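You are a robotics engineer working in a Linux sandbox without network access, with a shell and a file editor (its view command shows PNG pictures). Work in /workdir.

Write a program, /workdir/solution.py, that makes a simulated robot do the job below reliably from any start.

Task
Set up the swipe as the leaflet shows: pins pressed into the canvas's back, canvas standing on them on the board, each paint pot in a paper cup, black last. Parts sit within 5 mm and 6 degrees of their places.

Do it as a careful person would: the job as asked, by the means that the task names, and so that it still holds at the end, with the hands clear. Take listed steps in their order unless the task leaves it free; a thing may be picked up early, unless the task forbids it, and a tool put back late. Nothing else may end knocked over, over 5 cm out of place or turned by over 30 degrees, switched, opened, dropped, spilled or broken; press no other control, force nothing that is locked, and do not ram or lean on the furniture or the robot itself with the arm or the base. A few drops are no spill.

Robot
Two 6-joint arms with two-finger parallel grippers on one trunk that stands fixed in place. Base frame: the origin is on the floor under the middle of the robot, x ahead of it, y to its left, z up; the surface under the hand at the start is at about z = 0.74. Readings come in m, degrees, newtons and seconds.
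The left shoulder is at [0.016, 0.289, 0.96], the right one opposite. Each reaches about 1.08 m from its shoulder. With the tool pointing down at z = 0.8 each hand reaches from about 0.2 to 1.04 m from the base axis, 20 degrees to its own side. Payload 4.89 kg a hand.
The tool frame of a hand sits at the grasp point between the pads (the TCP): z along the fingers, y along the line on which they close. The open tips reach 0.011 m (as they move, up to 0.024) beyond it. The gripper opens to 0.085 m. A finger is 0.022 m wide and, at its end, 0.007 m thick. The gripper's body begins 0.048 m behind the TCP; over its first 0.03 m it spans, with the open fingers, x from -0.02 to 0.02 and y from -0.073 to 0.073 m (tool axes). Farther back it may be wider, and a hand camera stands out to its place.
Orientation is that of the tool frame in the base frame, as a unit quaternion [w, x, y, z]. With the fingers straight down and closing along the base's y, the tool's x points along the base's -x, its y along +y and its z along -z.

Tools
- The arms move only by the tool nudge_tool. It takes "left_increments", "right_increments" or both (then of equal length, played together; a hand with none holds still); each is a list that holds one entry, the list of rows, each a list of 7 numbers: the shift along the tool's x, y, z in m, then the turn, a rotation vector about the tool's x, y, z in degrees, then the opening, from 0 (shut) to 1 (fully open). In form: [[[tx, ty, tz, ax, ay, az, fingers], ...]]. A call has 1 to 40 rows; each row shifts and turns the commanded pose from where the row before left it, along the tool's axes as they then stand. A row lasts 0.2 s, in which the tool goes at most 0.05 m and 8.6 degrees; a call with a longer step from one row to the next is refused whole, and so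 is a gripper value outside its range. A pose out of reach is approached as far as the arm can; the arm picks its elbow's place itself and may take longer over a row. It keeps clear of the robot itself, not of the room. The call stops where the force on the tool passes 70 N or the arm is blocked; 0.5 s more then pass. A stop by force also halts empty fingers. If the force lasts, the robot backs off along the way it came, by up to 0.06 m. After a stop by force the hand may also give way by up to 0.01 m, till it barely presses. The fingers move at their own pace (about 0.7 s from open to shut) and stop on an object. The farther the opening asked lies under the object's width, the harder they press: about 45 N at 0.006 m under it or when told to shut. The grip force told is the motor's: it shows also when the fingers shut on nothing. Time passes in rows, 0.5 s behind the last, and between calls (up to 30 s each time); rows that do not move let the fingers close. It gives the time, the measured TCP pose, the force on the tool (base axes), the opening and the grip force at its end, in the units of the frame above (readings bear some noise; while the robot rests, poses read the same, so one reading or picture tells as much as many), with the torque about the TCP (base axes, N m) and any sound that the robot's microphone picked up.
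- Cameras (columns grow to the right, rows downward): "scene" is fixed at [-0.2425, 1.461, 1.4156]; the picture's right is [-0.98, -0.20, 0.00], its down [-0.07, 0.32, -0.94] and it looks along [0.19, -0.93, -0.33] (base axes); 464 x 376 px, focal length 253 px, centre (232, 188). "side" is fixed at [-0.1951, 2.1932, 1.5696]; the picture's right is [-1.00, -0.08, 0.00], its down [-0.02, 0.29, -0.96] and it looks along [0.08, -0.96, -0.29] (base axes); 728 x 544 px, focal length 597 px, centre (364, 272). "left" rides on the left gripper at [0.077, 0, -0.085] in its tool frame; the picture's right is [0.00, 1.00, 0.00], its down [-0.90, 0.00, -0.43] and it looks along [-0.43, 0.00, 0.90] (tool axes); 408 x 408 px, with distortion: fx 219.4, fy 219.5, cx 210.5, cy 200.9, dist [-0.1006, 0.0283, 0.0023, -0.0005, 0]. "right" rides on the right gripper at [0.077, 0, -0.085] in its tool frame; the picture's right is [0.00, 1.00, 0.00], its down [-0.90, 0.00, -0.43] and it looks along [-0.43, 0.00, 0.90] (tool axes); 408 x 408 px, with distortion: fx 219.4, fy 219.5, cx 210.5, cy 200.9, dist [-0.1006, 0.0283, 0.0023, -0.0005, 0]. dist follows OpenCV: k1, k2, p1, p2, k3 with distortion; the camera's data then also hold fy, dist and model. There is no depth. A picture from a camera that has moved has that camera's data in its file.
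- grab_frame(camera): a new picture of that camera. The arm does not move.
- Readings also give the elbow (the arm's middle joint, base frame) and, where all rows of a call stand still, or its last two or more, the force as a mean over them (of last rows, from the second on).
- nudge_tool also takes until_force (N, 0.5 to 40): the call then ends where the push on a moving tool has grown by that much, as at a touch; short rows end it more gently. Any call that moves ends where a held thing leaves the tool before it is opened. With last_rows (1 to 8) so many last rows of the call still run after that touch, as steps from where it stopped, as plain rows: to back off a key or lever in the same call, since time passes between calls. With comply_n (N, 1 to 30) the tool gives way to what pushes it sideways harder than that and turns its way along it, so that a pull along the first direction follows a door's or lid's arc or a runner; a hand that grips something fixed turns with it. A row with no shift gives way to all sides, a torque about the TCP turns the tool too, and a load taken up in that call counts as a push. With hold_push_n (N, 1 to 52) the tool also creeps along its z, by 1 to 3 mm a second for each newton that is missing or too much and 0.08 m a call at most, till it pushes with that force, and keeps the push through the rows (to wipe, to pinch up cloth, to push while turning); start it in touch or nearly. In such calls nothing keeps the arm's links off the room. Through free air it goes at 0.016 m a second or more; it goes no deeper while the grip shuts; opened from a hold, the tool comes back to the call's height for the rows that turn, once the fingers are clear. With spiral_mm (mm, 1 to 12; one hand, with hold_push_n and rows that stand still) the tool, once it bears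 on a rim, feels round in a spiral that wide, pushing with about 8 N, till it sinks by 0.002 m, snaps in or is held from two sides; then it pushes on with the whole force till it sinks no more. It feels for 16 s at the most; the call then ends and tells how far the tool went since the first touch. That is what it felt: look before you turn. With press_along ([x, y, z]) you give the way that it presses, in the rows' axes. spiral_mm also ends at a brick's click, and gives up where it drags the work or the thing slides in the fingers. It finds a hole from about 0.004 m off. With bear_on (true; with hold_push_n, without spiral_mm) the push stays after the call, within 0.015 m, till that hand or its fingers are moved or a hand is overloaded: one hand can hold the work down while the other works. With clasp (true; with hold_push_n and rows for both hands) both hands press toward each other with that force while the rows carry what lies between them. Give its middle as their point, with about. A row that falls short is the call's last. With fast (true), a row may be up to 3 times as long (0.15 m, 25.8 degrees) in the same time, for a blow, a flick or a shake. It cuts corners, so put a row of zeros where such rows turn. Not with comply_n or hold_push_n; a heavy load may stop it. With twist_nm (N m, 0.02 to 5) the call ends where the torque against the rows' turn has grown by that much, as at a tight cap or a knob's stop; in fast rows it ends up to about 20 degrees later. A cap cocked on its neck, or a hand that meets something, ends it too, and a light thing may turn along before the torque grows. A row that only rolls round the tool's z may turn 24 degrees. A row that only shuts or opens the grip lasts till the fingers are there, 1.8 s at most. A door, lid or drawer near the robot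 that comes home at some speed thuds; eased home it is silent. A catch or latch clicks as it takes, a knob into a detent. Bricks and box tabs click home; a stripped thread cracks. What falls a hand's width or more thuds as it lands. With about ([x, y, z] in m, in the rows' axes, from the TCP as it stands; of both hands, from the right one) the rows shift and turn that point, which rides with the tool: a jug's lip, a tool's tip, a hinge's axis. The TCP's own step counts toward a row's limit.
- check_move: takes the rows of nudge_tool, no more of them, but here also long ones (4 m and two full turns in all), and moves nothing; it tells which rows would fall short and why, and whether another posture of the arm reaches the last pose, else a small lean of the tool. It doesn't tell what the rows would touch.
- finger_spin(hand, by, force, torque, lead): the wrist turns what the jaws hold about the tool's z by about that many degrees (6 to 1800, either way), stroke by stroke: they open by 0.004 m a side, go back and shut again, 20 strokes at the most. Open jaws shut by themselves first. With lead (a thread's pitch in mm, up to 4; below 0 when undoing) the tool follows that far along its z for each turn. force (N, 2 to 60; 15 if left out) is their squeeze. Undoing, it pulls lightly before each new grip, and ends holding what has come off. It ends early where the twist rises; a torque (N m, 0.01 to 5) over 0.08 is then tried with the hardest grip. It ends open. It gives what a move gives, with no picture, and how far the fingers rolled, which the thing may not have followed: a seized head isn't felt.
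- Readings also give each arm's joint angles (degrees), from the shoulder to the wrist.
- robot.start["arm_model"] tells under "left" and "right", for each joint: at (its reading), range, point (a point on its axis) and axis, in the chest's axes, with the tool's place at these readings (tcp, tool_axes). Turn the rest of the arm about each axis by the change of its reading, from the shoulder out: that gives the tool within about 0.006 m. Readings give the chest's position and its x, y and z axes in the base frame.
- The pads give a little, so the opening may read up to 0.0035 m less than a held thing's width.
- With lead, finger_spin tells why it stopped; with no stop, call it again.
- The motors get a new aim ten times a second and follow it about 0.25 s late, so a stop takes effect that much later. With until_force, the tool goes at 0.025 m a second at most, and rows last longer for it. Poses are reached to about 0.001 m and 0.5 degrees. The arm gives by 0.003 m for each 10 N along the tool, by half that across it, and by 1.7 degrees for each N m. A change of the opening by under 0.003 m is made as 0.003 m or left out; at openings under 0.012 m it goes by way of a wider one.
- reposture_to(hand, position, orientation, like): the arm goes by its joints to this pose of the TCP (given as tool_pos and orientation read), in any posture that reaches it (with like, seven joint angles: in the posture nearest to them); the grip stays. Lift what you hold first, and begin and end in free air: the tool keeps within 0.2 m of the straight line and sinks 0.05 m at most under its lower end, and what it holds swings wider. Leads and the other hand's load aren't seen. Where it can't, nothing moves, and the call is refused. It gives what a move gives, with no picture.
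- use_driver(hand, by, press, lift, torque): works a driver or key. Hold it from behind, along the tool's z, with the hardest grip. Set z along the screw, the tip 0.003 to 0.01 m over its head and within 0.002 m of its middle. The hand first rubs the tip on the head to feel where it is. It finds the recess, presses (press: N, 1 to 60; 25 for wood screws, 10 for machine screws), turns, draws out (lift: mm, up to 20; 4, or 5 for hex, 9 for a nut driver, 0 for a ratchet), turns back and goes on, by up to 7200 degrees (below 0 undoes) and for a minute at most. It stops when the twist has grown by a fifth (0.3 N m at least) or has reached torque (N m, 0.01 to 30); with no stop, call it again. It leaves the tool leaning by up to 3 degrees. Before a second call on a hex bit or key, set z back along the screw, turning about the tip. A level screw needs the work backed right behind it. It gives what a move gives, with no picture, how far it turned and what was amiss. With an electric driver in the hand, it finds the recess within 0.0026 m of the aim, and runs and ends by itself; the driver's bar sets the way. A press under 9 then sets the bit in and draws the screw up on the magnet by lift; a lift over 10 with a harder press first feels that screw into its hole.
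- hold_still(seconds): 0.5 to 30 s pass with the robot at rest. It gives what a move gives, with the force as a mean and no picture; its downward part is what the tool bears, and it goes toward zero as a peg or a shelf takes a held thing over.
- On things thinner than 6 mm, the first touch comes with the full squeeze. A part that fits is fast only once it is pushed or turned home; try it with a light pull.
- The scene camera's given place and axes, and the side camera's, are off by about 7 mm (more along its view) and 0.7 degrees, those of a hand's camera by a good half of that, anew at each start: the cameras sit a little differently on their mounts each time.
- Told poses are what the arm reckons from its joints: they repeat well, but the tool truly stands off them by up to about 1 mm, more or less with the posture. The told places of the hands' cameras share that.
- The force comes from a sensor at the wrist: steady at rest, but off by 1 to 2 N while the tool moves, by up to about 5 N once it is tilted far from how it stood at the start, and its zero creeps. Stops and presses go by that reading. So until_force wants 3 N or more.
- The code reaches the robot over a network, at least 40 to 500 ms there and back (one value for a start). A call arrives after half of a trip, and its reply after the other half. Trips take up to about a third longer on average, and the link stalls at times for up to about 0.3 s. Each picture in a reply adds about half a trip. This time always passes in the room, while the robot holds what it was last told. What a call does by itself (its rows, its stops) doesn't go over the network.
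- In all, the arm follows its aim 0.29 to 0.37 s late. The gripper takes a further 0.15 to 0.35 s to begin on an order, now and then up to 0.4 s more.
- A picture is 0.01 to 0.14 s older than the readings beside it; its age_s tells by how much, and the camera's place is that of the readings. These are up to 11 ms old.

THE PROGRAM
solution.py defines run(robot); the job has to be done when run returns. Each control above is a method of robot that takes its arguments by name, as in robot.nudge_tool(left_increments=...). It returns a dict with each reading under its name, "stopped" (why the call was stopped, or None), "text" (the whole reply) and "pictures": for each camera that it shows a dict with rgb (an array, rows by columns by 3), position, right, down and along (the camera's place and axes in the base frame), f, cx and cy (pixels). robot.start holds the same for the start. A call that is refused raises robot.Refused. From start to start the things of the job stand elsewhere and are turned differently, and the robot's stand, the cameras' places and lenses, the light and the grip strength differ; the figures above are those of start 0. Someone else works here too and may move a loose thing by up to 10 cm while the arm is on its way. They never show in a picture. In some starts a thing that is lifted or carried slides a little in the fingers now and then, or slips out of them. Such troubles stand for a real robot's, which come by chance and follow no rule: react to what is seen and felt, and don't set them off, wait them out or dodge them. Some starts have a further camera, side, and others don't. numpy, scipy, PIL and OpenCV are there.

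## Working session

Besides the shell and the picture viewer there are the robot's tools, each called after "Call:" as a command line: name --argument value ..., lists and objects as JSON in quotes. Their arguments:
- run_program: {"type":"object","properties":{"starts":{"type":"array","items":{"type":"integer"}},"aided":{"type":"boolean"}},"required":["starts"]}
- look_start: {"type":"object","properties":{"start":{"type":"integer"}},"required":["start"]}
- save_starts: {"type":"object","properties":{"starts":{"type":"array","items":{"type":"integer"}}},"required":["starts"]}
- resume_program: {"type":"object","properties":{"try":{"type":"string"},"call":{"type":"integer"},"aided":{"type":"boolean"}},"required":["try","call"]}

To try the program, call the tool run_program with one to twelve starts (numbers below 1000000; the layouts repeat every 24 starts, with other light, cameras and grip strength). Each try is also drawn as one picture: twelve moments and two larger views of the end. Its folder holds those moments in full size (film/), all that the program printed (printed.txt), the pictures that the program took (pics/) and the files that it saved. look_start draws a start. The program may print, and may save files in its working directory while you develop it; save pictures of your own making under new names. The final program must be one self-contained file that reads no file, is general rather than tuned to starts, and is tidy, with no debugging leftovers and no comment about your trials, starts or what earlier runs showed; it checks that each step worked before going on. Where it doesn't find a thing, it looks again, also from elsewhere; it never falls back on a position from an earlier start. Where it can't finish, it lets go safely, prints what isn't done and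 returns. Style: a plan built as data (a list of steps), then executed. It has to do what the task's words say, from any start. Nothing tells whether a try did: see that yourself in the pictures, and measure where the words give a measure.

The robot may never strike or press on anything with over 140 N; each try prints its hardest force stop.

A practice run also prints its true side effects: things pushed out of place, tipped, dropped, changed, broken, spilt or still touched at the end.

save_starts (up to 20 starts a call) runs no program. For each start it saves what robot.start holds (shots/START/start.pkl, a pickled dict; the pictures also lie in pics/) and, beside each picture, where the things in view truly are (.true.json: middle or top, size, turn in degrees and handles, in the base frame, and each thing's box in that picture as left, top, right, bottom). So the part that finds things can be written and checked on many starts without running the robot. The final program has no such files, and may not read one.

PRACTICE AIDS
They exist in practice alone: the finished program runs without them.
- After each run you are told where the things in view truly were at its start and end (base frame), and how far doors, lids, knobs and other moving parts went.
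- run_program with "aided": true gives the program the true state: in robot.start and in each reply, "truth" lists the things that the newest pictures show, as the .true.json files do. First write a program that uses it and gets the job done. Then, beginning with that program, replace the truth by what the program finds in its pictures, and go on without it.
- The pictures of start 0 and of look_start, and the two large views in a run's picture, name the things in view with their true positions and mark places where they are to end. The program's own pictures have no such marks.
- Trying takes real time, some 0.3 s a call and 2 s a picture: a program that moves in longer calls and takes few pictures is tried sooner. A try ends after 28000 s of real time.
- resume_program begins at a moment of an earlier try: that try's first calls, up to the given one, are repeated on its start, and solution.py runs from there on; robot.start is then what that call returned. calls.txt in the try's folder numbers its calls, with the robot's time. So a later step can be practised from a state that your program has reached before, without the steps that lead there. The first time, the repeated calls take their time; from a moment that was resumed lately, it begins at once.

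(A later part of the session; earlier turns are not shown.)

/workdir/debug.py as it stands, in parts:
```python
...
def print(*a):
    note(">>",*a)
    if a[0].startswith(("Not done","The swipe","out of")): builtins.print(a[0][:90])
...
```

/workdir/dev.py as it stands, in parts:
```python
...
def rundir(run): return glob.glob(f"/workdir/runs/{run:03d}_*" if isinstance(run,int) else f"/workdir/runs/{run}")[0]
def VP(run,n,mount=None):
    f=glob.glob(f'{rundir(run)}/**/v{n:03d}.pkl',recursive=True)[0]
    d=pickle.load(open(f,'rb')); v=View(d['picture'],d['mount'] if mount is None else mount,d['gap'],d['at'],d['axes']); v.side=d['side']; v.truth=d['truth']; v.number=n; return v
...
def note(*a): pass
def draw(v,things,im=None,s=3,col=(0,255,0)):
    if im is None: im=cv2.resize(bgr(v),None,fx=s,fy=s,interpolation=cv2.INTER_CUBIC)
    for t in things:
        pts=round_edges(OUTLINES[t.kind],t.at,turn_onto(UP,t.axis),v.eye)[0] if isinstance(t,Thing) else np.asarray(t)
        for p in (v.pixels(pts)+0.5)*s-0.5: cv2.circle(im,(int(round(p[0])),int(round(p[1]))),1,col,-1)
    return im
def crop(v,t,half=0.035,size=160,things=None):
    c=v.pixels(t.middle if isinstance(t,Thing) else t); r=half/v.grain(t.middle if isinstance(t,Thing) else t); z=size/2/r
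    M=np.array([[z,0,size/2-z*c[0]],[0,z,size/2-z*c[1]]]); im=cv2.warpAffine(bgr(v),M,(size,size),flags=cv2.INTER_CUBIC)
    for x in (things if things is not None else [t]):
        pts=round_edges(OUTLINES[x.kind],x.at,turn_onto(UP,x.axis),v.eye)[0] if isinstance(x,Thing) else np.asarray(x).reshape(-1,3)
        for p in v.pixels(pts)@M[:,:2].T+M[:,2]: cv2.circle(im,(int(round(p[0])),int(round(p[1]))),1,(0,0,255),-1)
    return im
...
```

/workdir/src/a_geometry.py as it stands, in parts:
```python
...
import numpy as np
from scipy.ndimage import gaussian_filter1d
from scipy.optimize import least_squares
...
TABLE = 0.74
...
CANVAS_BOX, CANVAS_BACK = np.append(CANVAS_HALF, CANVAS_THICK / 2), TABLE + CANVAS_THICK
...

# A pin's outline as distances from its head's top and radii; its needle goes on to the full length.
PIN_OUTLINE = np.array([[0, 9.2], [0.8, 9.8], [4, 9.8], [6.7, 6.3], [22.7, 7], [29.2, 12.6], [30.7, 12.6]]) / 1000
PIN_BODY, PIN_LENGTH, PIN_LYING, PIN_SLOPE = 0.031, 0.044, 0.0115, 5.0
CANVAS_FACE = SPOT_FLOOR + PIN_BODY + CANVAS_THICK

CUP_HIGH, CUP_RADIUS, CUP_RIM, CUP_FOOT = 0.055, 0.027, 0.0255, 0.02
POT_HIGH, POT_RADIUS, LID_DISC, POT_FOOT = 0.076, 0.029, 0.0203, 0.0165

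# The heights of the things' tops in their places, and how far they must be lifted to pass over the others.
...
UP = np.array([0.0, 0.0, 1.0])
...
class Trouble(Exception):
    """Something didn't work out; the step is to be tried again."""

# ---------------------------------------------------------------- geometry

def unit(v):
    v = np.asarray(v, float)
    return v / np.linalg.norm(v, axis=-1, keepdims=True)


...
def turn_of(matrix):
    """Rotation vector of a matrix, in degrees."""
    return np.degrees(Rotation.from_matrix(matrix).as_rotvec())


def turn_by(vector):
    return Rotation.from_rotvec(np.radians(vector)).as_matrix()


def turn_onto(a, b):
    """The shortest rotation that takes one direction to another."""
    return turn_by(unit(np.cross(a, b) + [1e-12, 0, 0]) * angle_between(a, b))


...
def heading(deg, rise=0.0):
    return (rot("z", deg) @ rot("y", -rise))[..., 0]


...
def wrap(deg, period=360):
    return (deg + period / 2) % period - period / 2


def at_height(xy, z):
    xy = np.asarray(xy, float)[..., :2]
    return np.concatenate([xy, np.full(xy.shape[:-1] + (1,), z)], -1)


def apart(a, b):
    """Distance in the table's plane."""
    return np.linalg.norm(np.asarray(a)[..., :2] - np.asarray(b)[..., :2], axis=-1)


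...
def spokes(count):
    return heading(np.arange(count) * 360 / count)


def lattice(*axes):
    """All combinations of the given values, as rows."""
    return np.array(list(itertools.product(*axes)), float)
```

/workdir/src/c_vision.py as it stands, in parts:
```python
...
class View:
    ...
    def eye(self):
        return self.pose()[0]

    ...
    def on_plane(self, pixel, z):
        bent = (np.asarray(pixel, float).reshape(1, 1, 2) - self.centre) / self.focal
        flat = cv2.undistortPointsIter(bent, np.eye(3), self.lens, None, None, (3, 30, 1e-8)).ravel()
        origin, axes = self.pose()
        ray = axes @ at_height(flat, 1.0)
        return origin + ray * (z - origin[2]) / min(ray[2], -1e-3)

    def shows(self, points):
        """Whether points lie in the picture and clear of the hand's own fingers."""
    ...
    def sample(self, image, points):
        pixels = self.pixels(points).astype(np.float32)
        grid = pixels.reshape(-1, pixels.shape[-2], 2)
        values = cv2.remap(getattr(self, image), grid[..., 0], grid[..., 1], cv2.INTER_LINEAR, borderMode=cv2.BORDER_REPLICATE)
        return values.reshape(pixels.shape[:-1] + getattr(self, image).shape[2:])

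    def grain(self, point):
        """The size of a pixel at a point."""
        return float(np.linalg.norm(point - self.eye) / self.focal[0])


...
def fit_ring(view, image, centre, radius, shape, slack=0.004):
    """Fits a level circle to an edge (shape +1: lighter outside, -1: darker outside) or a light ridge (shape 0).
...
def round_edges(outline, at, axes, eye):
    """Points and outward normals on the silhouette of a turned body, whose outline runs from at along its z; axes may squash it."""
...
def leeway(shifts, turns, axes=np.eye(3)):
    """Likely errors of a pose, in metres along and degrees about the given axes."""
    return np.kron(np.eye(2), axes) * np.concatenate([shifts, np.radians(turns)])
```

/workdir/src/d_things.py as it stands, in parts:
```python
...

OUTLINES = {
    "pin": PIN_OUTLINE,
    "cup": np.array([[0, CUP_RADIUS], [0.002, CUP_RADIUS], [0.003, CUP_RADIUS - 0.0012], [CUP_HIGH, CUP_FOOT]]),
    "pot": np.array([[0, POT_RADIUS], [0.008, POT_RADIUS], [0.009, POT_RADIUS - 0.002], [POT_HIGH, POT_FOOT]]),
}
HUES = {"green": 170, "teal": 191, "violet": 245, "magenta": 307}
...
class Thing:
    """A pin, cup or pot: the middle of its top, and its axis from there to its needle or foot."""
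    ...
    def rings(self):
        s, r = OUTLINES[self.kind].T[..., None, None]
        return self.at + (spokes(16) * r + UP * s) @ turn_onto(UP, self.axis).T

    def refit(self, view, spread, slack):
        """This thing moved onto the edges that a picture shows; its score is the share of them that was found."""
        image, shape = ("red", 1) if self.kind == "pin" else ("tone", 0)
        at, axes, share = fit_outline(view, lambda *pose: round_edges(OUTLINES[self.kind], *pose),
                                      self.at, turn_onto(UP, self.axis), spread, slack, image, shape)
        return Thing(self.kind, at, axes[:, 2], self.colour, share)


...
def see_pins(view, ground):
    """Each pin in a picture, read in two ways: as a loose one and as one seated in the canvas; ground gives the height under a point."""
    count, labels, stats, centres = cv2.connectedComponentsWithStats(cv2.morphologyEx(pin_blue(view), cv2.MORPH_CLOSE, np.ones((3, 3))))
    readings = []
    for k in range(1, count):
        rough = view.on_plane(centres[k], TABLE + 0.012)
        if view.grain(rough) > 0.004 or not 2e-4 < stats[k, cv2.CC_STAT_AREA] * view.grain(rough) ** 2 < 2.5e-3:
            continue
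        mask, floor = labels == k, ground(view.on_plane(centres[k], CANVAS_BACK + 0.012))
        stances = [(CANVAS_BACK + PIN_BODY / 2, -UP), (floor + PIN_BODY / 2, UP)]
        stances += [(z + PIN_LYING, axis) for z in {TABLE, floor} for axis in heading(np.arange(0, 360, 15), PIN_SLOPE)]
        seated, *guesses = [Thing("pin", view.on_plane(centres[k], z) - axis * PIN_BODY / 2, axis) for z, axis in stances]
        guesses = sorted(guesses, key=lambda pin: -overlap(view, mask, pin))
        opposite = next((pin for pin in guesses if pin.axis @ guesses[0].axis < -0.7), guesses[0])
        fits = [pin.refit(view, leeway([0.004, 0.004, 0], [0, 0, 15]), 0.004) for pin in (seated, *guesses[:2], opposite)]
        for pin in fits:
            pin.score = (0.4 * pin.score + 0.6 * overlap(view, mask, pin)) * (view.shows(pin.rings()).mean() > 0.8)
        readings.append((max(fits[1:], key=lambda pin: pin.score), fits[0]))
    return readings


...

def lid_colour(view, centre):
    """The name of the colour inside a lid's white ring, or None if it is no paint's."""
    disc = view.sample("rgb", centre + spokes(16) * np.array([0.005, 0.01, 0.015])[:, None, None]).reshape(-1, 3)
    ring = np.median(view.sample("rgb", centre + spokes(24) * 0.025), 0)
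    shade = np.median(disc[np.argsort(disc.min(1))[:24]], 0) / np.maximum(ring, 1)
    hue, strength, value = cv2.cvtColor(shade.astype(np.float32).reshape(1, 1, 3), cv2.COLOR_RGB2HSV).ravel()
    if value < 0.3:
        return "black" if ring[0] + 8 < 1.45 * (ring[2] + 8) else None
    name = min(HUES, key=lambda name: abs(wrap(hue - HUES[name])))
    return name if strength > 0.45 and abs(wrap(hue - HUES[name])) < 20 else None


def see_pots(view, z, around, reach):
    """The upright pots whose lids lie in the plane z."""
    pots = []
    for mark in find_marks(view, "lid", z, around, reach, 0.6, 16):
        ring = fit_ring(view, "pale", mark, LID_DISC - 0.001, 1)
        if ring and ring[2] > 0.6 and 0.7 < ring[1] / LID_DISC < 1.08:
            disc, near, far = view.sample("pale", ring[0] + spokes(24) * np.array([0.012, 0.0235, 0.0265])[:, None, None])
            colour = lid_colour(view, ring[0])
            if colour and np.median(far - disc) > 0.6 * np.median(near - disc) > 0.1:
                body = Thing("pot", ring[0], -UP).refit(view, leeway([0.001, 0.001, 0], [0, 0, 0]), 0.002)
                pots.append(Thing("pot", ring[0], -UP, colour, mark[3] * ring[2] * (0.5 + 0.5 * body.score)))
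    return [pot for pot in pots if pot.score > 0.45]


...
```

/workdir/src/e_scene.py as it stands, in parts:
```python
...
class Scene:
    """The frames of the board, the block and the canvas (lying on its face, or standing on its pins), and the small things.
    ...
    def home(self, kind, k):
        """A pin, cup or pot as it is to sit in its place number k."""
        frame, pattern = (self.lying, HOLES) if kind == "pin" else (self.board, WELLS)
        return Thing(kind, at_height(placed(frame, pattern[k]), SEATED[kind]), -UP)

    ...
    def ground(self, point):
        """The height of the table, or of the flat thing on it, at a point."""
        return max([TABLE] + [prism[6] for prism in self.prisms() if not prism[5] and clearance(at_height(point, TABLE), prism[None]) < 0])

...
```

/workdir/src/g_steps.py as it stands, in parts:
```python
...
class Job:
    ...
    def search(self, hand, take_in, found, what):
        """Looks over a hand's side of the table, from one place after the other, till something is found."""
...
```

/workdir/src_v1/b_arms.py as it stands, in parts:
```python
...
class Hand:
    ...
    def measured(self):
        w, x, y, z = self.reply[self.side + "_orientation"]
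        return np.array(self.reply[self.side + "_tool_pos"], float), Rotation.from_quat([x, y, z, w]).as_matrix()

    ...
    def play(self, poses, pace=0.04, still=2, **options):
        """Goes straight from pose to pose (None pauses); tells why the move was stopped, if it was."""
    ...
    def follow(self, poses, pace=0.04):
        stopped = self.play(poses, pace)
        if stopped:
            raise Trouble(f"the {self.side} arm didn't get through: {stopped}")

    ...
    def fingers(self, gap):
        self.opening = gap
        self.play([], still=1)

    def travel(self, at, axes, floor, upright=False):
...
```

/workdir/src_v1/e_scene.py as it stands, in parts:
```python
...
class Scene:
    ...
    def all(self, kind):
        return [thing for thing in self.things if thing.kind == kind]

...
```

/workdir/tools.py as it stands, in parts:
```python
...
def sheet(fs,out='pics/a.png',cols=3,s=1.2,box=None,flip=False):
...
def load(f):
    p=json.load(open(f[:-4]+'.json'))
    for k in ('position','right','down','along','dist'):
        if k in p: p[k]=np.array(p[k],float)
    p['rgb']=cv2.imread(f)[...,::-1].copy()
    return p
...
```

View /workdir/pics/a.png

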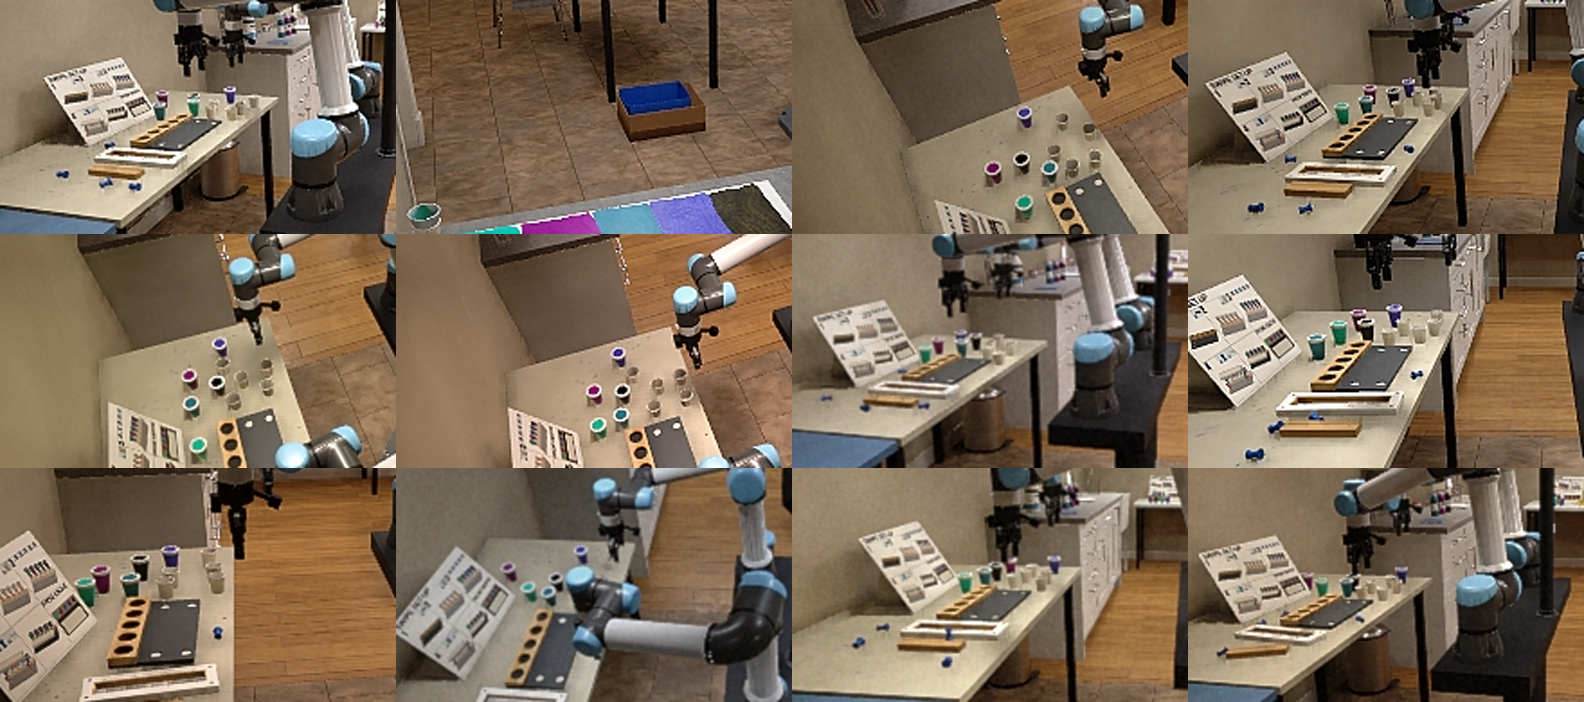

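```bash
cd /workdir; python - <<'E'
from dev import *
ims=[]
for run,n in (('017_start6',17),('017_start6',24),('017_start6',27),('017_start6',31),('017_start0',58),('017_start8',21)):
    v=VP(run,n)
    cs=[t for t in v.truth if 'cup' in t['name']]
    t=min(cs,key=lambda t:apart(t['centre'],v.tool_at if n!=21 else [0.674,-0.245]))
    if n==21:
        best=None
        for yaw in range(0,360,15):
            ax=heading(yaw,-7); c=Thing('cup',np.array(t['centre'])-ax*0.0275,ax).refit(v,leeway([0.003,0.003,0.001],[1,1,10]),0.005)
            if best is None or c.score>best.score: best=c
        c=best; print(c,c.middle)
    else:
        c0=Thing('cup',at_height(t['centre'],TABLE+CUP_HIGH),-UP)
        c=c0.refit(v,leeway([0.002,0.002,0],[0,0,5]),0.004); r=fit_ring(v,'light',c0.at,CUP_RIM,0,0.003)
        print(run,n,(c.at-c0.at)*1000,c.score,r and ((r[0]-c0.at)*1000,r[1],r[2]))
    ims.append(crop(v,c,0.05,400))
sheet(ims,cols=3,s=1)
E
```

```text
017_start6 17 [ 0.8889 -0.2474  0.    ] 0.7158179506512888 (array([-0.4012,  0.0032,  0.    ]), np.float64(0.025364680266088346), np.float64(0.9375))
017_start6 24 [ 0.0166 -0.6241  0.    ] 0.5416666666666666 (array([-0.1517, -0.195 ,  0.    ]), np.float64(0.025383333333333313), np.float64(1.0))
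017_start6 27 [0.3629 0.5778 0.    ] 0.7864592640665947 (array([ 0.4333, -0.184 ,  0.    ]), np.float64(0.025555083772572998), np.float64(0.7916666666666666))
017_start6 31 [0.7792 0.0467 0.    ] 0.7724476906435273 (array([-0.5484, -0.3333,  0.    ]), np.float64(0.025223485034015027), np.float64(0.8541666666666666))
017_start0 58 [-1.5243 -0.1022  0.    ] 0.7223507998535122 (array([-0.8725, -0.2227,  0.    ]), np.float64(0.02528749999999998), np.float64(1.0))
Thing(kind='cup', at=array([ 0.6679, -0.2725,  0.7664]), axis=array([ 0.2686,  0.9557, -0.1207]), colour='', score=0.9700300866559304) [ 0.6753 -0.2463  0.7631]
```

View /workdir/pics/a.png

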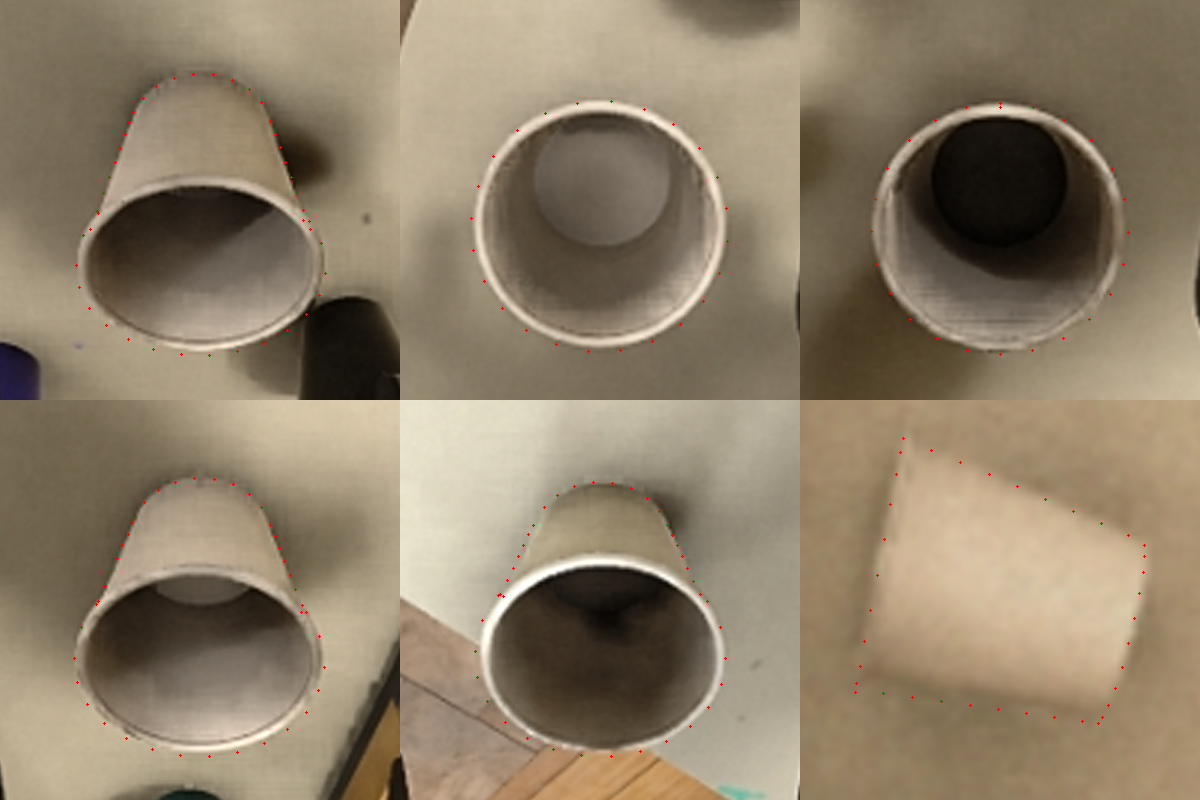

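```bash
cd /workdir; cat > t10.py <<'E'
from dev import *
import re
data=[]
for run in ['017_start6','017_start7','017_start8','017_start9','017_start0','017_start1','017_start3']:
    L=open(rundir(run)+'/log.txt').read().split('\n')
    for i,l in enumerate(L):
        if l.startswith('   hover cup'):
            v=VP(run,int(re.search(r'v(\d+)',L[i-1]).group(1)))
            t=min([t for t in v.truth if 'cup' in t['name']],key=lambda t:apart(t['centre'],v.tool_at))
            data.append((v,Thing('cup',at_height(t['centre'],TABLE+CUP_HIGH),-UP)))
print(len(data))
def ev(o):
    OUTLINES['cup']=np.array(o)/1000
    r=[c.refit(v,leeway([0.002,0.002,0],[0,0,5]),0.004) for v,c in data]
    return np.mean([x.score for x in r]).round(3),np.min([x.score for x in r]).round(2),np.sqrt(np.mean([apart(x.at,c.at)**2 for x,(v,c) in zip(r,data)])*1e6).round(2)
print(ev([[0,27],[2,27],[3,25.8],[55,20]]))
for top in (25.5,26,26.5):
  for bead in (26.2,26.6):
    for body,foot in ((25.4,20),(25,19.5),(25.4,19.5),(25.8,19.5)):
        print(top,bead,body,foot,ev([[0,top],[1.3,bead],[3,body],[55,foot]]))
E
python t10.py
```

```text
13
(np.float64(0.702), np.float64(0.5), np.float64(1.27))
25.5 26.2 25.4 20 (np.float64(0.703), np.float64(0.56), np.float64(1.36))
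25.5 26.2 25 19.5 (np.float64(0.732), np.float64(0.59), np.float64(0.85))
25.5 26.2 25.4 19.5 (np.float64(0.726), np.float64(0.58), np.float64(0.86))
25.5 26.2 25.8 19.5 (np.float64(0.705), np.float64(0.58), np.float64(0.72))
25.5 26.6 25.4 20 (np.float64(0.79), np.float64(0.66), np.float64(1.4))
25.5 26.6 25 19.5 (np.float64(0.795), np.float64(0.57), np.float64(0.82))
25.5 26.6 25.4 19.5 (np.float64(0.782), np.float64(0.65), np.float64(0.94))
25.5 26.6 25.8 19.5 (np.float64(0.822), np.float64(0.7), np.float64(0.74))
26 26.2 25.4 20 (np.float64(0.725), np.float64(0.56), np.float64(1.47))
26 26.2 25 19.5 (np.float64(0.735), np.float64(0.58), np.float64(0.91))
26 26.2 25.4 19.5 (np.float64(0.77), np.float64(0.57), np.float64(0.92))
26 26.2 25.8 19.5 (np.float64(0.797), np.float64(0.6), np.float64(0.75))
26 26.6 25.4 20 (np.float64(0.793), np.float64(0.64), np.float64(1.4))
26 26.6 25 19.5 (np.float64(0.836), np.float64(0.6), np.float64(0.62))
26 26.6 25.4 19.5 (np.float64(0.797), np.float64(0.59), np.float64(0.97))
26 26.6 25.8 19.5 (np.float64(0.842), np.float64(0.66), np.float64(0.8))
26.5 26.2 25.4 20 (np.float64(0.744), np.float64(0.57), np.float64(1.29))
26.5 26.2 25 19.5 (np.float64(0.816), np.float64(0.62), np.float64(0.84))
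26.5 26.2 25.4 19.5 (np.float64(0.82), np.float64(0.61), np.float64(0.93))
26.5 26.2 25.8 19.5 (np.float64(0.845), np.float64(0.68), np.float64(0.77))
26.5 26.6 25.4 20 (np.float64(0.775), np.float64(0.63), np.float64(1.3))
26.5 26.6 25 19.5 (np.float64(0.866), np.float64(0.68), np.float64(0.62))
26.5 26.6 25.4 19.5 (np.float64(0.826), np.float64(0.64), np.float64(0.68))
26.5 26.6 25.8 19.5 (np.float64(0.852), np.float64(0.68), np.float64(0.74))
```

```bash
cd /workdir; sed -i '/^print(ev/,$d' t10.py; cat >> t10.py <<'E'
for top,bead in ((26.5,26.7),(26.6,26.9),(26.8,26.8)):
    for body,foot in ((25.5,19.2),(25.5,18.8),(26,19),(25,19),(26,18.5)):
        print(top,bead,body,foot,*ev([[0,top],[1.3,bead],[2.6,body],[55,foot]]))
E
python t10.py
```

```text
13
26.5 26.7 25.5 19.2 0.844 0.64 0.58
26.5 26.7 25.5 18.8 0.837 0.69 0.59
26.5 26.7 26 19 0.819 0.65 0.63
26.5 26.7 25 19 0.84 0.67 0.56
26.5 26.7 26 18.5 0.774 0.59 0.72
26.6 26.9 25.5 19.2 0.824 0.65 0.59
26.6 26.9 25.5 18.8 0.817 0.59 0.6
26.6 26.9 26 19 0.802 0.65 0.64
26.6 26.9 25 19 0.811 0.55 0.57
26.6 26.9 26 18.5 0.742 0.59 0.73
26.8 26.8 25.5 19.2 0.81 0.68 0.57
26.8 26.8 25.5 18.8 0.811 0.61 0.63
26.8 26.8 26 19 0.789 0.67 0.62
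26.8 26.8 25 19 0.817 0.57 0.6
26.8 26.8 26 18.5 0.744 0.52 0.75
```

```bash
cd /workdir; cp -r src src_v2; python - <<'E'
import re
def sub(f,a,b,n=1):
    s=open('src/'+f).read(); assert s.count(a)>=1,(f,a); open('src/'+f,'w').write(s.replace(a,b) if n==0 else s.replace(a,b,n))
# geometry
sub('a_geometry.py','''PIN_BODY, PIN_LENGTH, PIN_LYING, PIN_SLOPE = 0.031, 0.044, 0.0115, 5.0''','''PIN_BODY, PIN_LENGTH = 0.031, 0.044''')
sub('a_geometry.py','''# A pin's outline as distances from its head's top and radii; its needle goes on to the full length.
PIN_OUTLINE = np.array([[0, 9.2], [0.8, 9.8], [4, 9.8], [6.7, 6.3], [22.7, 7], [29.2, 12.6], [30.7, 12.6]]) / 1000
''','''# Outlines as distances from the top and radii; a pin's needle goes on from its body to the full length.
OUTLINES = {
    "pin": np.array([[0, 9.2], [0.8, 9.8], [4, 9.8], [6.7, 6.3], [22.7, 7], [29.2, 12.6], [30.7, 12.6]]) / 1000,
    "cup": np.array([[0, 26.5], [1.3, 26.6], [2.6, 25.3], [55, 19.3]]) / 1000,
    "pot": np.array([[0, 29], [8, 29], [9, 27], [76, 16.5]]) / 1000,
}
# The height of the middle and the slope of the axis of a thing that lies on its side.
LYING = {"pin": (0.0115, 5.0), "cup": (0.0228, -7.7), "pot": (0.0232, -10.4)}
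''')
sub('a_geometry.py','''CUP_HIGH, CUP_RADIUS, CUP_RIM, CUP_FOOT = 0.055, 0.027, 0.0255, 0.02
POT_HIGH, POT_RADIUS, LID_DISC, POT_FOOT = 0.076, 0.029, 0.0203, 0.0165
''','''CUP_HIGH, CUP_WIDE, CUP_RIM = 0.055, 0.054, 0.0255
POT_HIGH, LID_DISC = 0.076, 0.0203
''')
sub('a_geometry.py','''

# ---------------------------------------------------------------- geometry''','''

class Slip(Trouble):
    """A move ended because the fingers lost the feel of what they held."""


# ---------------------------------------------------------------- geometry''')
sub('b_arms.py','''            raise Trouble(f"the {self.side} arm didn't get through: {stopped}")''','''            raise (Slip if "left the tool" in stopped else Trouble)(f"the {self.side} arm didn't get through: {stopped}")''')
sub('b_arms.py','''        self.opening = gap
        self.play([], still=1)
''','''        """Opens or shuts the fingers, going on where a soft thing has made them halt."""
        self.opening = gap
        if self.play([], still=1) and abs(self.gap - gap) > 0.002:
            self.play([], still=1)

    def press_in(self, force):
        """Feels round below for a hole and presses into it; tells whether something snapped home."""
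        self.play([], still=3, hold_push_n=force, spiral_mm=5, press_along=[*map(float, -UP @ self.axes)])
        self.at, self.axes = self.measured()
        return "snap" in self.reply["text"]
''')
s=open('src/d_things.py').read()
a=s.index('OUTLINES = {'); b=s.index('HUES =')
s=s[:a]+s[b:]
open('src/d_things.py','w').write(s)
sub('d_things.py','''    def refit(self, view, spread, slack):''','''    def refit(self, view, spread, slack, squash=np.eye(3)):''')
sub('d_things.py','''self.at, turn_onto(UP, self.axis), spread, slack, image, shape)
        return Thing(self.kind, at, axes[:, 2], self.colour, share)
''','''self.at, squash @ turn_onto(UP, self.axis), spread, slack, image, shape)
        return Thing(self.kind, at, unit(axes[:, 2]), self.colour, share)


def centred(kind, middle, axis, colour=""):
    return Thing(kind, middle - axis * OUTLINES[kind][-1, 0] / 2, axis, colour)


def stances(kind):
    """How a thing can rest on a level top: the height of its middle and its axis."""
    (height, slope), length = LYING[kind], OUTLINES[kind][-1, 0]
    return [(length / 2, UP), (length / 2, -UP)] + [(height, axis) for axis in heading(np.arange(0, 360, 15), slope)]


def see_held(view, thing, station):
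    """A thing as the camera of the hand that holds it shows it; it may have slid, or swung about the station where it is held."""
    axes, grip = view.tool_axes, thing.at + thing.axis * station
    squash = np.eye(3) - np.outer(axes[:, 1], axes[:, 1]) * (1 - view.gap / CUP_WIDE) * (thing.kind == "cup")
    best = thing.refit(view, leeway([0.0007, 0.0005, 0.001], [1, 1.5, 1], axes), 0.004, squash)
    note("   tight", (best.at - thing.at) @ axes * 1000, turn_of(turn_onto(thing.axis, best.axis)) @ axes, round(best.score, 2))
    if best.score < 0.75:
        swings = [turn_by(axes[:, 1] * turn) @ thing.axis for turn in (0, -12, 12, -25, 25)] + [unit(axes[:, 1] * axes[2, 1] - UP)]
        guesses = [Thing(thing.kind, grip - axis * station - UP * slide, axis, thing.colour) for axis in swings for slide in (0, 0.006)]
        other = max((guess.refit(view, leeway([0.003, 0.0005, 0.003], [1, 8, 1], axes), 0.006, squash) for guess in guesses),
                    key=lambda fit: fit.score)
        note("   loose", (other.at - thing.at) @ axes * 1000, turn_of(turn_onto(thing.axis, other.axis)) @ axes, round(other.score, 2))
        if other.score > max(0.7, best.score + 0.15):
            return other
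    return best
''')
sub('d_things.py','''        stances = [(CANVAS_BACK + PIN_BODY / 2, -UP), (floor + PIN_BODY / 2, UP)]
        stances += [(z + PIN_LYING, axis) for z in {TABLE, floor} for axis in heading(np.arange(0, 360, 15), PIN_SLOPE)]
        seated, *guesses = [Thing("pin", view.on_plane(centres[k], z) - axis * PIN_BODY / 2, axis) for z, axis in stances]
''','''        seated = centred("pin", view.on_plane(centres[k], CANVAS_BACK + PIN_BODY / 2), -UP)
        guesses = [centred("pin", view.on_plane(centres[k], z + height), axis)
                   for z in {TABLE, floor} for height, axis in stances("pin") if axis[2] > 0]
''')
s=open('src/d_things.py').read()
a=s.index('def lid_colour'); b=s.index('def see_pots')
s=s[:a]+'''def paint_colour(view, paint, white):
    """The name of the colour at some points beside those of a lid's white ring, or None if it is no paint's."""
    paint, white = view.sample("rgb", paint).reshape(-1, 3), np.median(view.sample("rgb", white), 0)
    shade = np.median(paint[np.argsort(paint.min(1))[:len(paint) // 2]], 0) / np.maximum(white, 1)
    hue, strength, value = cv2.cvtColor(shade.astype(np.float32).reshape(1, 1, 3), cv2.COLOR_RGB2HSV).ravel()
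    if value < 0.3:
        return "black" if white[0] + 8 < 1.45 * (white[2] + 8) else None
    name = min(HUES, key=lambda name: abs(wrap(hue - HUES[name])))
    return name if strength > 0.45 and abs(wrap(hue - HUES[name])) < 20 else None


'''+s[b:]
s=s.replace('colour = lid_colour(view, ring[0])','colour = paint_colour(view, ring[0] + spokes(16) * np.array([0.005, 0.01, 0.015])[:, None, None], ring[0] + spokes(24) * 0.025)')
s=s.rstrip('\n')+'''


def edge_field(view):
    """The directions of a picture's edges as complex numbers of the doubled angle, of size 1 where an edge is plain."""
    tone = cv2.GaussianBlur(view.tone, (0, 0), 1.0)
    slope = np.gradient(tone, axis=1) + 1j * np.gradient(tone, axis=0)
    field = (slope ** 2).sum(-1) / ((np.abs(slope) ** 2).sum(-1) + 0.03 ** 2)
    return cv2.GaussianBlur(field.real, (0, 0), 1.0) + 1j * cv2.GaussianBlur(field.imag, (0, 0), 1.0)


def see_fallen(view, kind, ground, around, reach):
    """The cups or pots that rest in any stance on the table or a flat thing on it; ground gives the height under a point."""
    field, guesses, steps = edge_field(view), [], np.arange(-reach, reach + 0.01, 0.05)
    for tile in at_height(lattice(steps, steps) + around[:2], TABLE + 0.025):
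        if apart(tile, around) > reach + 0.02 or not view.shows(tile):
            continue
        span = int(0.028 / view.grain(tile))
        shifts = lattice(*[np.arange(-span, span + 1, 2)] * 2) @ [1, 1j]
        for z, (height, axis) in itertools.product({ground(tile + 0.025 * way) for way in spokes(4)}, stances(kind)):
            thing = centred(kind, at_height(tile, z + height), axis)
            points, normals = round_edges(OUTLINES[kind], thing.at, turn_onto(UP, axis), view.eye)
            pixels = view.pixels(points) @ [1, 1j]
            along = view.pixels(points + 0.001 * np.cross(normals, unit(points - view.eye))) @ [1, 1j] - pixels
            probes = np.round(pixels + shifts[:, None])
            seen = field[np.clip(probes.imag, 0, len(field) - 1).astype(int), np.clip(probes.real, 0, field.shape[1] - 1).astype(int)]
            scores = -(seen @ (np.conj(along) / along)).real / len(along)
            shift = shifts[scores.argmax()]
            middle = view.on_plane(view.pixels(thing.middle) + [shift.real, shift.imag], z + height)
            if ground(middle) == z:
                guesses.append((scores.max(), centred(kind, middle, axis)))
    fits = [thing.refit(view, leeway([0.003, 0.003, 0.001], [2, 2, 8]), 0.005) for _, thing in sorted(guesses, key=lambda guess: -guess[0])[:25]]
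    things = []
    for thing in sorted(fits, key=lambda thing: -thing.score):
        if thing.score > 0.75 and all(apart(thing.middle, other.middle) > 0.035 for other in things) and view.shows(thing.rings()).mean() > 0.9:
            things.append(thing)
    return things
'''
open('src/d_things.py','w').write(s)
E
python - <<'E'
from dev import *
sc=Scene(); sc.board=pickle.load(open('runs/017_start8/s055.pkl','rb'))['scene']['board']; sc.wells=['cup']+['empty']*4
ims=[]
for n in (21,22,25):
    v=VP('017_start8',n); t=time.time()
    im=None
    for kind,col in (('cup',(0,0,255)),('pot',(0,255,0))):
        r=see_fallen(v,kind,sc.ground,np.array([0.75,-0.25]),0.2); print(n,kind,round(time.time()-t,1),[(x.middle.round(3),x.axis.round(2),round(x.score,2)) for x in r])
        im=draw(v,r,im,2,col)
    ims.append(im[:520])
sheet(ims,cols=2,s=1)
E
```

```text
21 cup 3.6 [(array([ 0.826, -0.354,  0.767]), array([ 0.,  0., -1.]), 0.86), (array([ 0.962, -0.326,  0.768]), array([ 0.  , -0.01, -1.  ]), 0.8), (array([ 0.822, -0.447,  0.768]), array([-0.  , -0.01, -1.  ]), 0.79), (array([ 0.775, -0.268,  0.768]), array([ 0.02,  0.  , -1.  ]), 0.77)]
21 pot 6.8 [(array([ 0.966, -0.198,  0.778]), array([ 0.  , -0.02, -1.  ]), 0.88), (array([ 0.861, -0.257,  0.778]), array([-0.01, -0.  , -1.  ]), 0.82), (array([ 0.817, -0.439,  0.778]), array([-0.01, -0.02, -1.  ]), 0.81)]
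22 cup 2.1 [(array([ 0.826, -0.352,  0.768]), array([-0.  ,  0.01, -1.  ]), 0.85)]
22 pot 4.2 [(array([ 0.817, -0.437,  0.778]), array([-0., -0., -1.]), 0.98), (array([ 0.814, -0.356,  0.778]), array([ 0.01, -0.01, -1.  ]), 0.76)]
25 cup 2.4 [(array([ 0.771, -0.266,  0.767]), array([-0.01,  0.01, -1.  ]), 0.85), (array([ 0.819, -0.439,  0.767]), array([ 0.02, -0.  , -1.  ]), 0.78), (array([ 0.963, -0.321,  0.763]), array([-0.89, -0.44, -0.13]), 0.76)]
25 pot 5.5 [(array([ 0.817, -0.438,  0.778]), array([ 0.  ,  0.01, -1.  ]), 0.98), (array([ 0.954, -0.321,  0.778]), array([ 0.  , -0.02, -1.  ]), 0.83)]
```

View /workdir/pics/a.png

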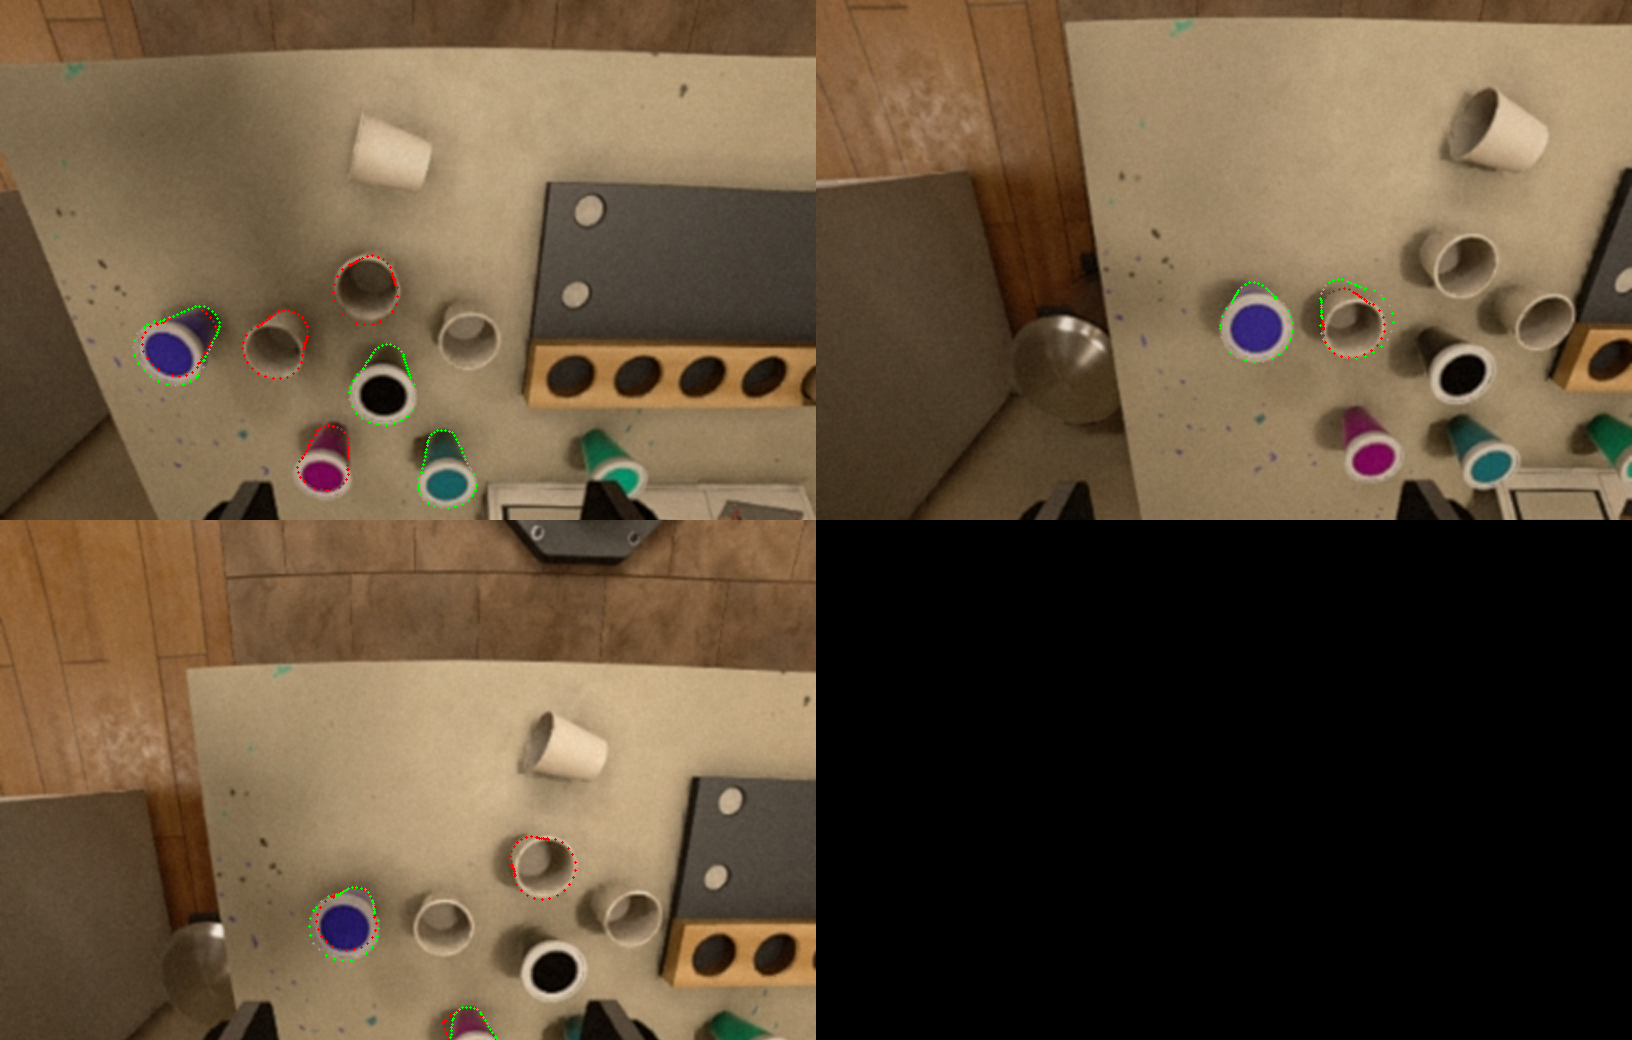

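```bash
cd /workdir; python - <<'E'
s=open('src/d_things.py').read()
a=s.index('def edge_field')
s=s[:a]+'''def edge_field(view, known):
    """The directions of a picture's edges, but for those of known things, as complex numbers of the doubled angle."""
    tone = cv2.GaussianBlur(view.tone, (0, 0), 1.0)
    slope = np.gradient(tone, axis=1) + 1j * np.gradient(tone, axis=0)
    field = (slope ** 2).sum(-1) / ((np.abs(slope) ** 2).sum(-1) + 0.02 ** 2)
    covered = np.zeros(field.shape, np.uint8)
    for thing in known:
        cv2.fillConvexPoly(covered, cv2.convexHull(np.round(view.pixels(thing.rings())).reshape(-1, 2).astype(np.int32)), 1)
    return gaussian_filter(field * (cv2.dilate(covered, np.ones((5, 5))) == 0), 1.0)


def match_silhouette(view, field, thing, reach):
    """How well a thing's silhouette can be slid onto edges within a reach, and the thing there."""
    points, normals = round_edges(OUTLINES[thing.kind], thing.at, turn_onto(UP, thing.axis), view.eye)
    pixels, span = view.pixels(points) @ [1, 1j], int(reach / view.grain(thing.at))
    along = view.pixels(points + 0.001 * np.cross(normals, unit(points - view.eye))) @ [1, 1j] - pixels
    shifts = lattice(*[np.arange(-span, span + 1, 2)] * 2)
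    probes = np.round(pixels + shifts @ [[1], [1j]])
    seen = field[np.clip(probes.imag, 0, len(field) - 1).astype(int), np.clip(probes.real, 0, field.shape[1] - 1).astype(int)]
    scores = -(seen @ (np.conj(along) / along)).real / len(along)
    middle = view.on_plane(view.pixels(thing.middle) + shifts[scores.argmax()], thing.middle[2])
    return scores.max(), centred(thing.kind, middle, thing.axis)


def see_fallen(view, kind, ground, known, around, reach):
    """The cups or pots, other than known things, that rest in any stance on the table or on a flat thing."""
    field, guesses, steps = edge_field(view, known), [], np.arange(-reach, reach + 0.01, 0.05)
    for tile in at_height(lattice(steps, steps) + around[:2], TABLE + 0.025):
        if apart(tile, around) < reach + 0.02 and view.shows(tile):
            for z, (height, axis) in itertools.product({ground(tile + 0.025 * way) for way in spokes(4)}, stances(kind)):
                score, thing = match_silhouette(view, field, centred(kind, at_height(tile, z + height), axis), 0.028)
                if score > 0.25 and ground(thing.middle) == z:
                    guesses.append((score, thing))
    fits, things = [], []
    for score, guess in sorted(guesses, key=lambda guess: -guess[0]):
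        if len(fits) < 20 and sum(apart(guess.middle, fit.middle) < 0.025 for fit in fits) < 6:
            fits.append(guess.refit(view, leeway([0.003, 0.003, 0.001], [2, 2, 8]), 0.005))
            fits[-1].score = 0.6 * fits[-1].score + 0.6 * match_silhouette(view, field, fits[-1], 0)[0]
            note("     fallen?", kind, round(score, 2), fits[-1].middle, fits[-1].axis, round(fits[-1].score, 2))
    for thing in sorted(fits, key=lambda fit: -fit.score):
        if thing.score > 0.7 and all(apart(thing.middle, other.middle) > 0.035 for other in things) and view.shows(thing.rings()).mean() > 0.9:
            things.append(thing)
    return things
'''
open('src/d_things.py','w').write(s)
s=open('src/a_geometry.py').read().replace('import gaussian_filter1d','import gaussian_filter, gaussian_filter1d'); open('src/a_geometry.py','w').write(s)
E
python - <<'E'
import dev
from dev import *
st=pickle.load(open('runs/017_start8/s076.pkl','rb'))['scene']
sc=Scene(); vars(sc).update(st); sc.loose=[Thing(**t) for t in st['loose']]
dev.note=print
for n in (21,22,25):
    v=VP('017_start8',n); t=time.time()
    for kind,col in (('cup',(0,0,255)),('pot',(0,255,0))):
        dev.note=print if n==22 else lambda *a:0
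        r=see_fallen(v,kind,sc.ground,sc.loose,np.array([0.75,-0.25]),0.2); print(n,kind,round(time.time()-t,1),[(x.middle.round(3),x.axis.round(2),round(x.score,2)) for x in r])
E
```

```text
21 cup 4.2 [(array([ 0.675, -0.246,  0.763]), array([ 0.24,  0.96, -0.14]), np.float64(0.82)), (array([ 0.84 , -0.105,  0.801]), array([-0.  , -0.01, -1.  ]), np.float64(0.77)), (array([ 0.718, -0.1  ,  0.779]), array([-0.99, -0.  , -0.13]), np.float64(0.73))]
21 pot 7.9 [(array([ 0.67 , -0.255,  0.763]), array([ 0.29,  0.94, -0.18]), np.float64(0.78)), (array([ 0.798, -0.077,  0.779]), array([ 0.25,  0.95, -0.17]), np.float64(0.72))]
     fallen? cup 0.7 [ 0.8414 -0.0872  0.7968] [ 0.0072  0.9912 -0.1322] 0.85
     fallen? cup 0.61 [ 0.8569 -0.0777  0.797 ] [ 0.0214 -0.9912 -0.1309] 0.74
     fallen? cup 0.6 [ 0.8422 -0.0864  0.7969] [-0.223   0.9659 -0.1317] 0.77
     fallen? cup 0.54 [ 0.8578 -0.0803  0.7971] [ 0.3166 -0.9397 -0.1295] 0.65
     fallen? cup 0.52 [ 0.8479 -0.0863  0.7968] [ 0.2751  0.9521 -0.1337] 0.7
     fallen? cup 0.52 [ 0.8504 -0.0904  0.7964] [-0.2961 -0.9446 -0.1417] 0.68
     fallen? cup 0.5 [ 0.8611 -0.1063  0.7968] [ 0.9902 -0.0355 -0.1354] 0.8
     fallen? cup 0.46 [ 0.7927 -0.0923  0.7788] [-0.0416 -0.99   -0.1344] 0.66
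     fallen? cup 0.46 [ 0.6682 -0.2521  0.7627] [-0.0577 -0.9894 -0.133 ] 0.64
     fallen? cup 0.46 [ 0.5811 -0.3466  0.7675] [-0.0188 -0.0012 -0.9998] 0.74
     fallen? cup 0.44 [ 0.674  -0.2449  0.7628] [ 0.2961  0.9457 -0.1339] 0.86
     fallen? cup 0.43 [ 0.8547 -0.1064  0.797 ] [-0.9906 -0.0391 -0.1312] 0.71
     fallen? cup 0.43 [ 0.7628 -0.2872  0.7673] [-0.     -0.0008 -1.    ] 0.59
     fallen? cup 0.43 [ 0.6712 -0.2453  0.7628] [ 0.0643  0.9887 -0.1357] 0.61
     fallen? cup 0.4 [ 0.5811 -0.308   0.7675] [-0.0213 -0.0009 -0.9998] 0.75
     fallen? cup 0.39 [ 0.7974 -0.0912  0.7788] [ 0.2337 -0.9629 -0.1346] 0.7
     fallen? cup 0.39 [ 0.8166 -0.4548  0.7628] [ 0.2201 -0.9662 -0.1342] 0.7
     fallen? cup 0.38 [ 0.7749 -0.2753  0.7677] [-0.0065  0.0084  0.9999] 0.69
     fallen? cup 0.38 [ 0.8569 -0.1126  0.7971] [-0.9673  0.219  -0.1276] 0.63
     fallen? cup 0.38 [ 0.6622 -0.2286  0.7627] [ 0.9476 -0.2892 -0.1357] 0.54
22 cup 3.1 [(array([ 0.674, -0.245,  0.763]), array([ 0.3 ,  0.95, -0.13]), np.float64(0.86)), (array([ 0.817, -0.455,  0.763]), array([ 0.22, -0.97, -0.13]), np.float64(0.7))]
     fallen? pot 0.64 [ 0.8487 -0.0767  0.7975] [ 0.0308  0.9836 -0.1778] 0.84
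     fallen? pot 0.54 [ 0.8582 -0.0702  0.798 ] [ 0.3278 -0.93   -0.1662] 0.75
     fallen? pot 0.54 [ 0.8553 -0.0738  0.7973] [-0.0093 -0.9839 -0.1783] 0.61
     fallen? pot 0.53 [ 0.8414 -0.0773  0.7976] [ 0.252   0.9518 -0.175 ] 0.74
     fallen? pot 0.48 [ 0.7947 -0.0833  0.7796] [ 0.0147 -0.9847 -0.1736] 0.76
     fallen? pot 0.46 [ 0.8428 -0.0778  0.7975] [-0.2177  0.9599 -0.1766] 0.74
     fallen? pot 0.46 [ 0.5825 -0.3494  0.778 ] [-0.0156 -0.0036 -0.9999] 0.82
     fallen? pot 0.45 [ 0.5825 -0.307   0.7781] [-0.0246  0.0121 -0.9996] 0.78
     fallen? pot 0.44 [ 0.8414 -0.0826  0.7969] [ 0.4362 -0.8803 -0.1866] 0.69
     fallen? pot 0.43 [ 0.6772 -0.2392  0.7633] [ 0.2266  0.9578 -0.1769] 0.71
     fallen? pot 0.42 [ 0.7857 -0.1063  0.7793] [ 0.9826 -0.0325 -0.1828] 0.77
     fallen? pot 0.4 [ 0.79   -0.0792  0.7943] [ 0.0088  0.0209 -0.9997] 0.71
     fallen? pot 0.4 [ 0.7624 -0.2881  0.7779] [-0.0225  0.0197 -0.9996] 0.47
     fallen? pot 0.4 [ 0.8037 -0.0818  0.7791] [ 0.2886 -0.9399 -0.1825] 0.72
     fallen? pot 0.39 [ 0.8657 -0.106   0.7967] [ 0.9812 -0.0313 -0.1906] 0.73
     fallen? pot 0.39 [ 0.5827 -0.2586  0.7781] [-0.0271  0.0007 -0.9996] 0.75
     fallen? pot 0.38 [ 0.8051 -0.0771  0.7795] [ 0.2658  0.9477 -0.1768] 0.77
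     fallen? pot 0.38 [ 0.7805 -0.2604  0.7632] [ 0.4892  0.8529 -0.1822] 0.62
     fallen? pot 0.37 [ 0.5827 -0.1892  0.7781] [-0.0289 -0.0042 -0.9996] 0.77
     fallen? pot 0.37 [ 0.6418 -0.2306  0.7632] [ 0.9832 -0.0165 -0.1815] 0.62
22 pot 6.3 [(array([ 0.677, -0.239,  0.763]), array([ 0.23,  0.96, -0.18]), np.float64(0.71))]
25 cup 2.6 [(array([ 0.675, -0.246,  0.763]), array([ 0.23,  0.97, -0.13]), np.float64(0.78)), (array([ 0.849, -0.104,  0.797]), array([-0.99, -0.03, -0.14]), np.float64(0.78))]
25 pot 5.5 [(array([ 0.583, -0.134,  0.778]), array([-0.04,  0.  , -1.  ]), np.float64(0.78)), (array([ 0.583, -0.273,  0.778]), array([-0.02, -0.  , -1.  ]), np.float64(0.76)), (array([ 0.677, -0.248,  0.778]), array([0.03, 0.  , 1.  ]), np.float64(0.75)), (array([ 0.804, -0.075,  0.779]), array([ 0.24,  0.95, -0.18]), np.float64(0.72)), (array([ 0.84 , -0.076,  0.797]), array([ 0.06,  0.98, -0.18]), np.float64(0.71)), (array([ 0.799, -0.434,  0.778]), array([ 0.01, -0.02, -1.  ]), np.float64(0.71))]
```

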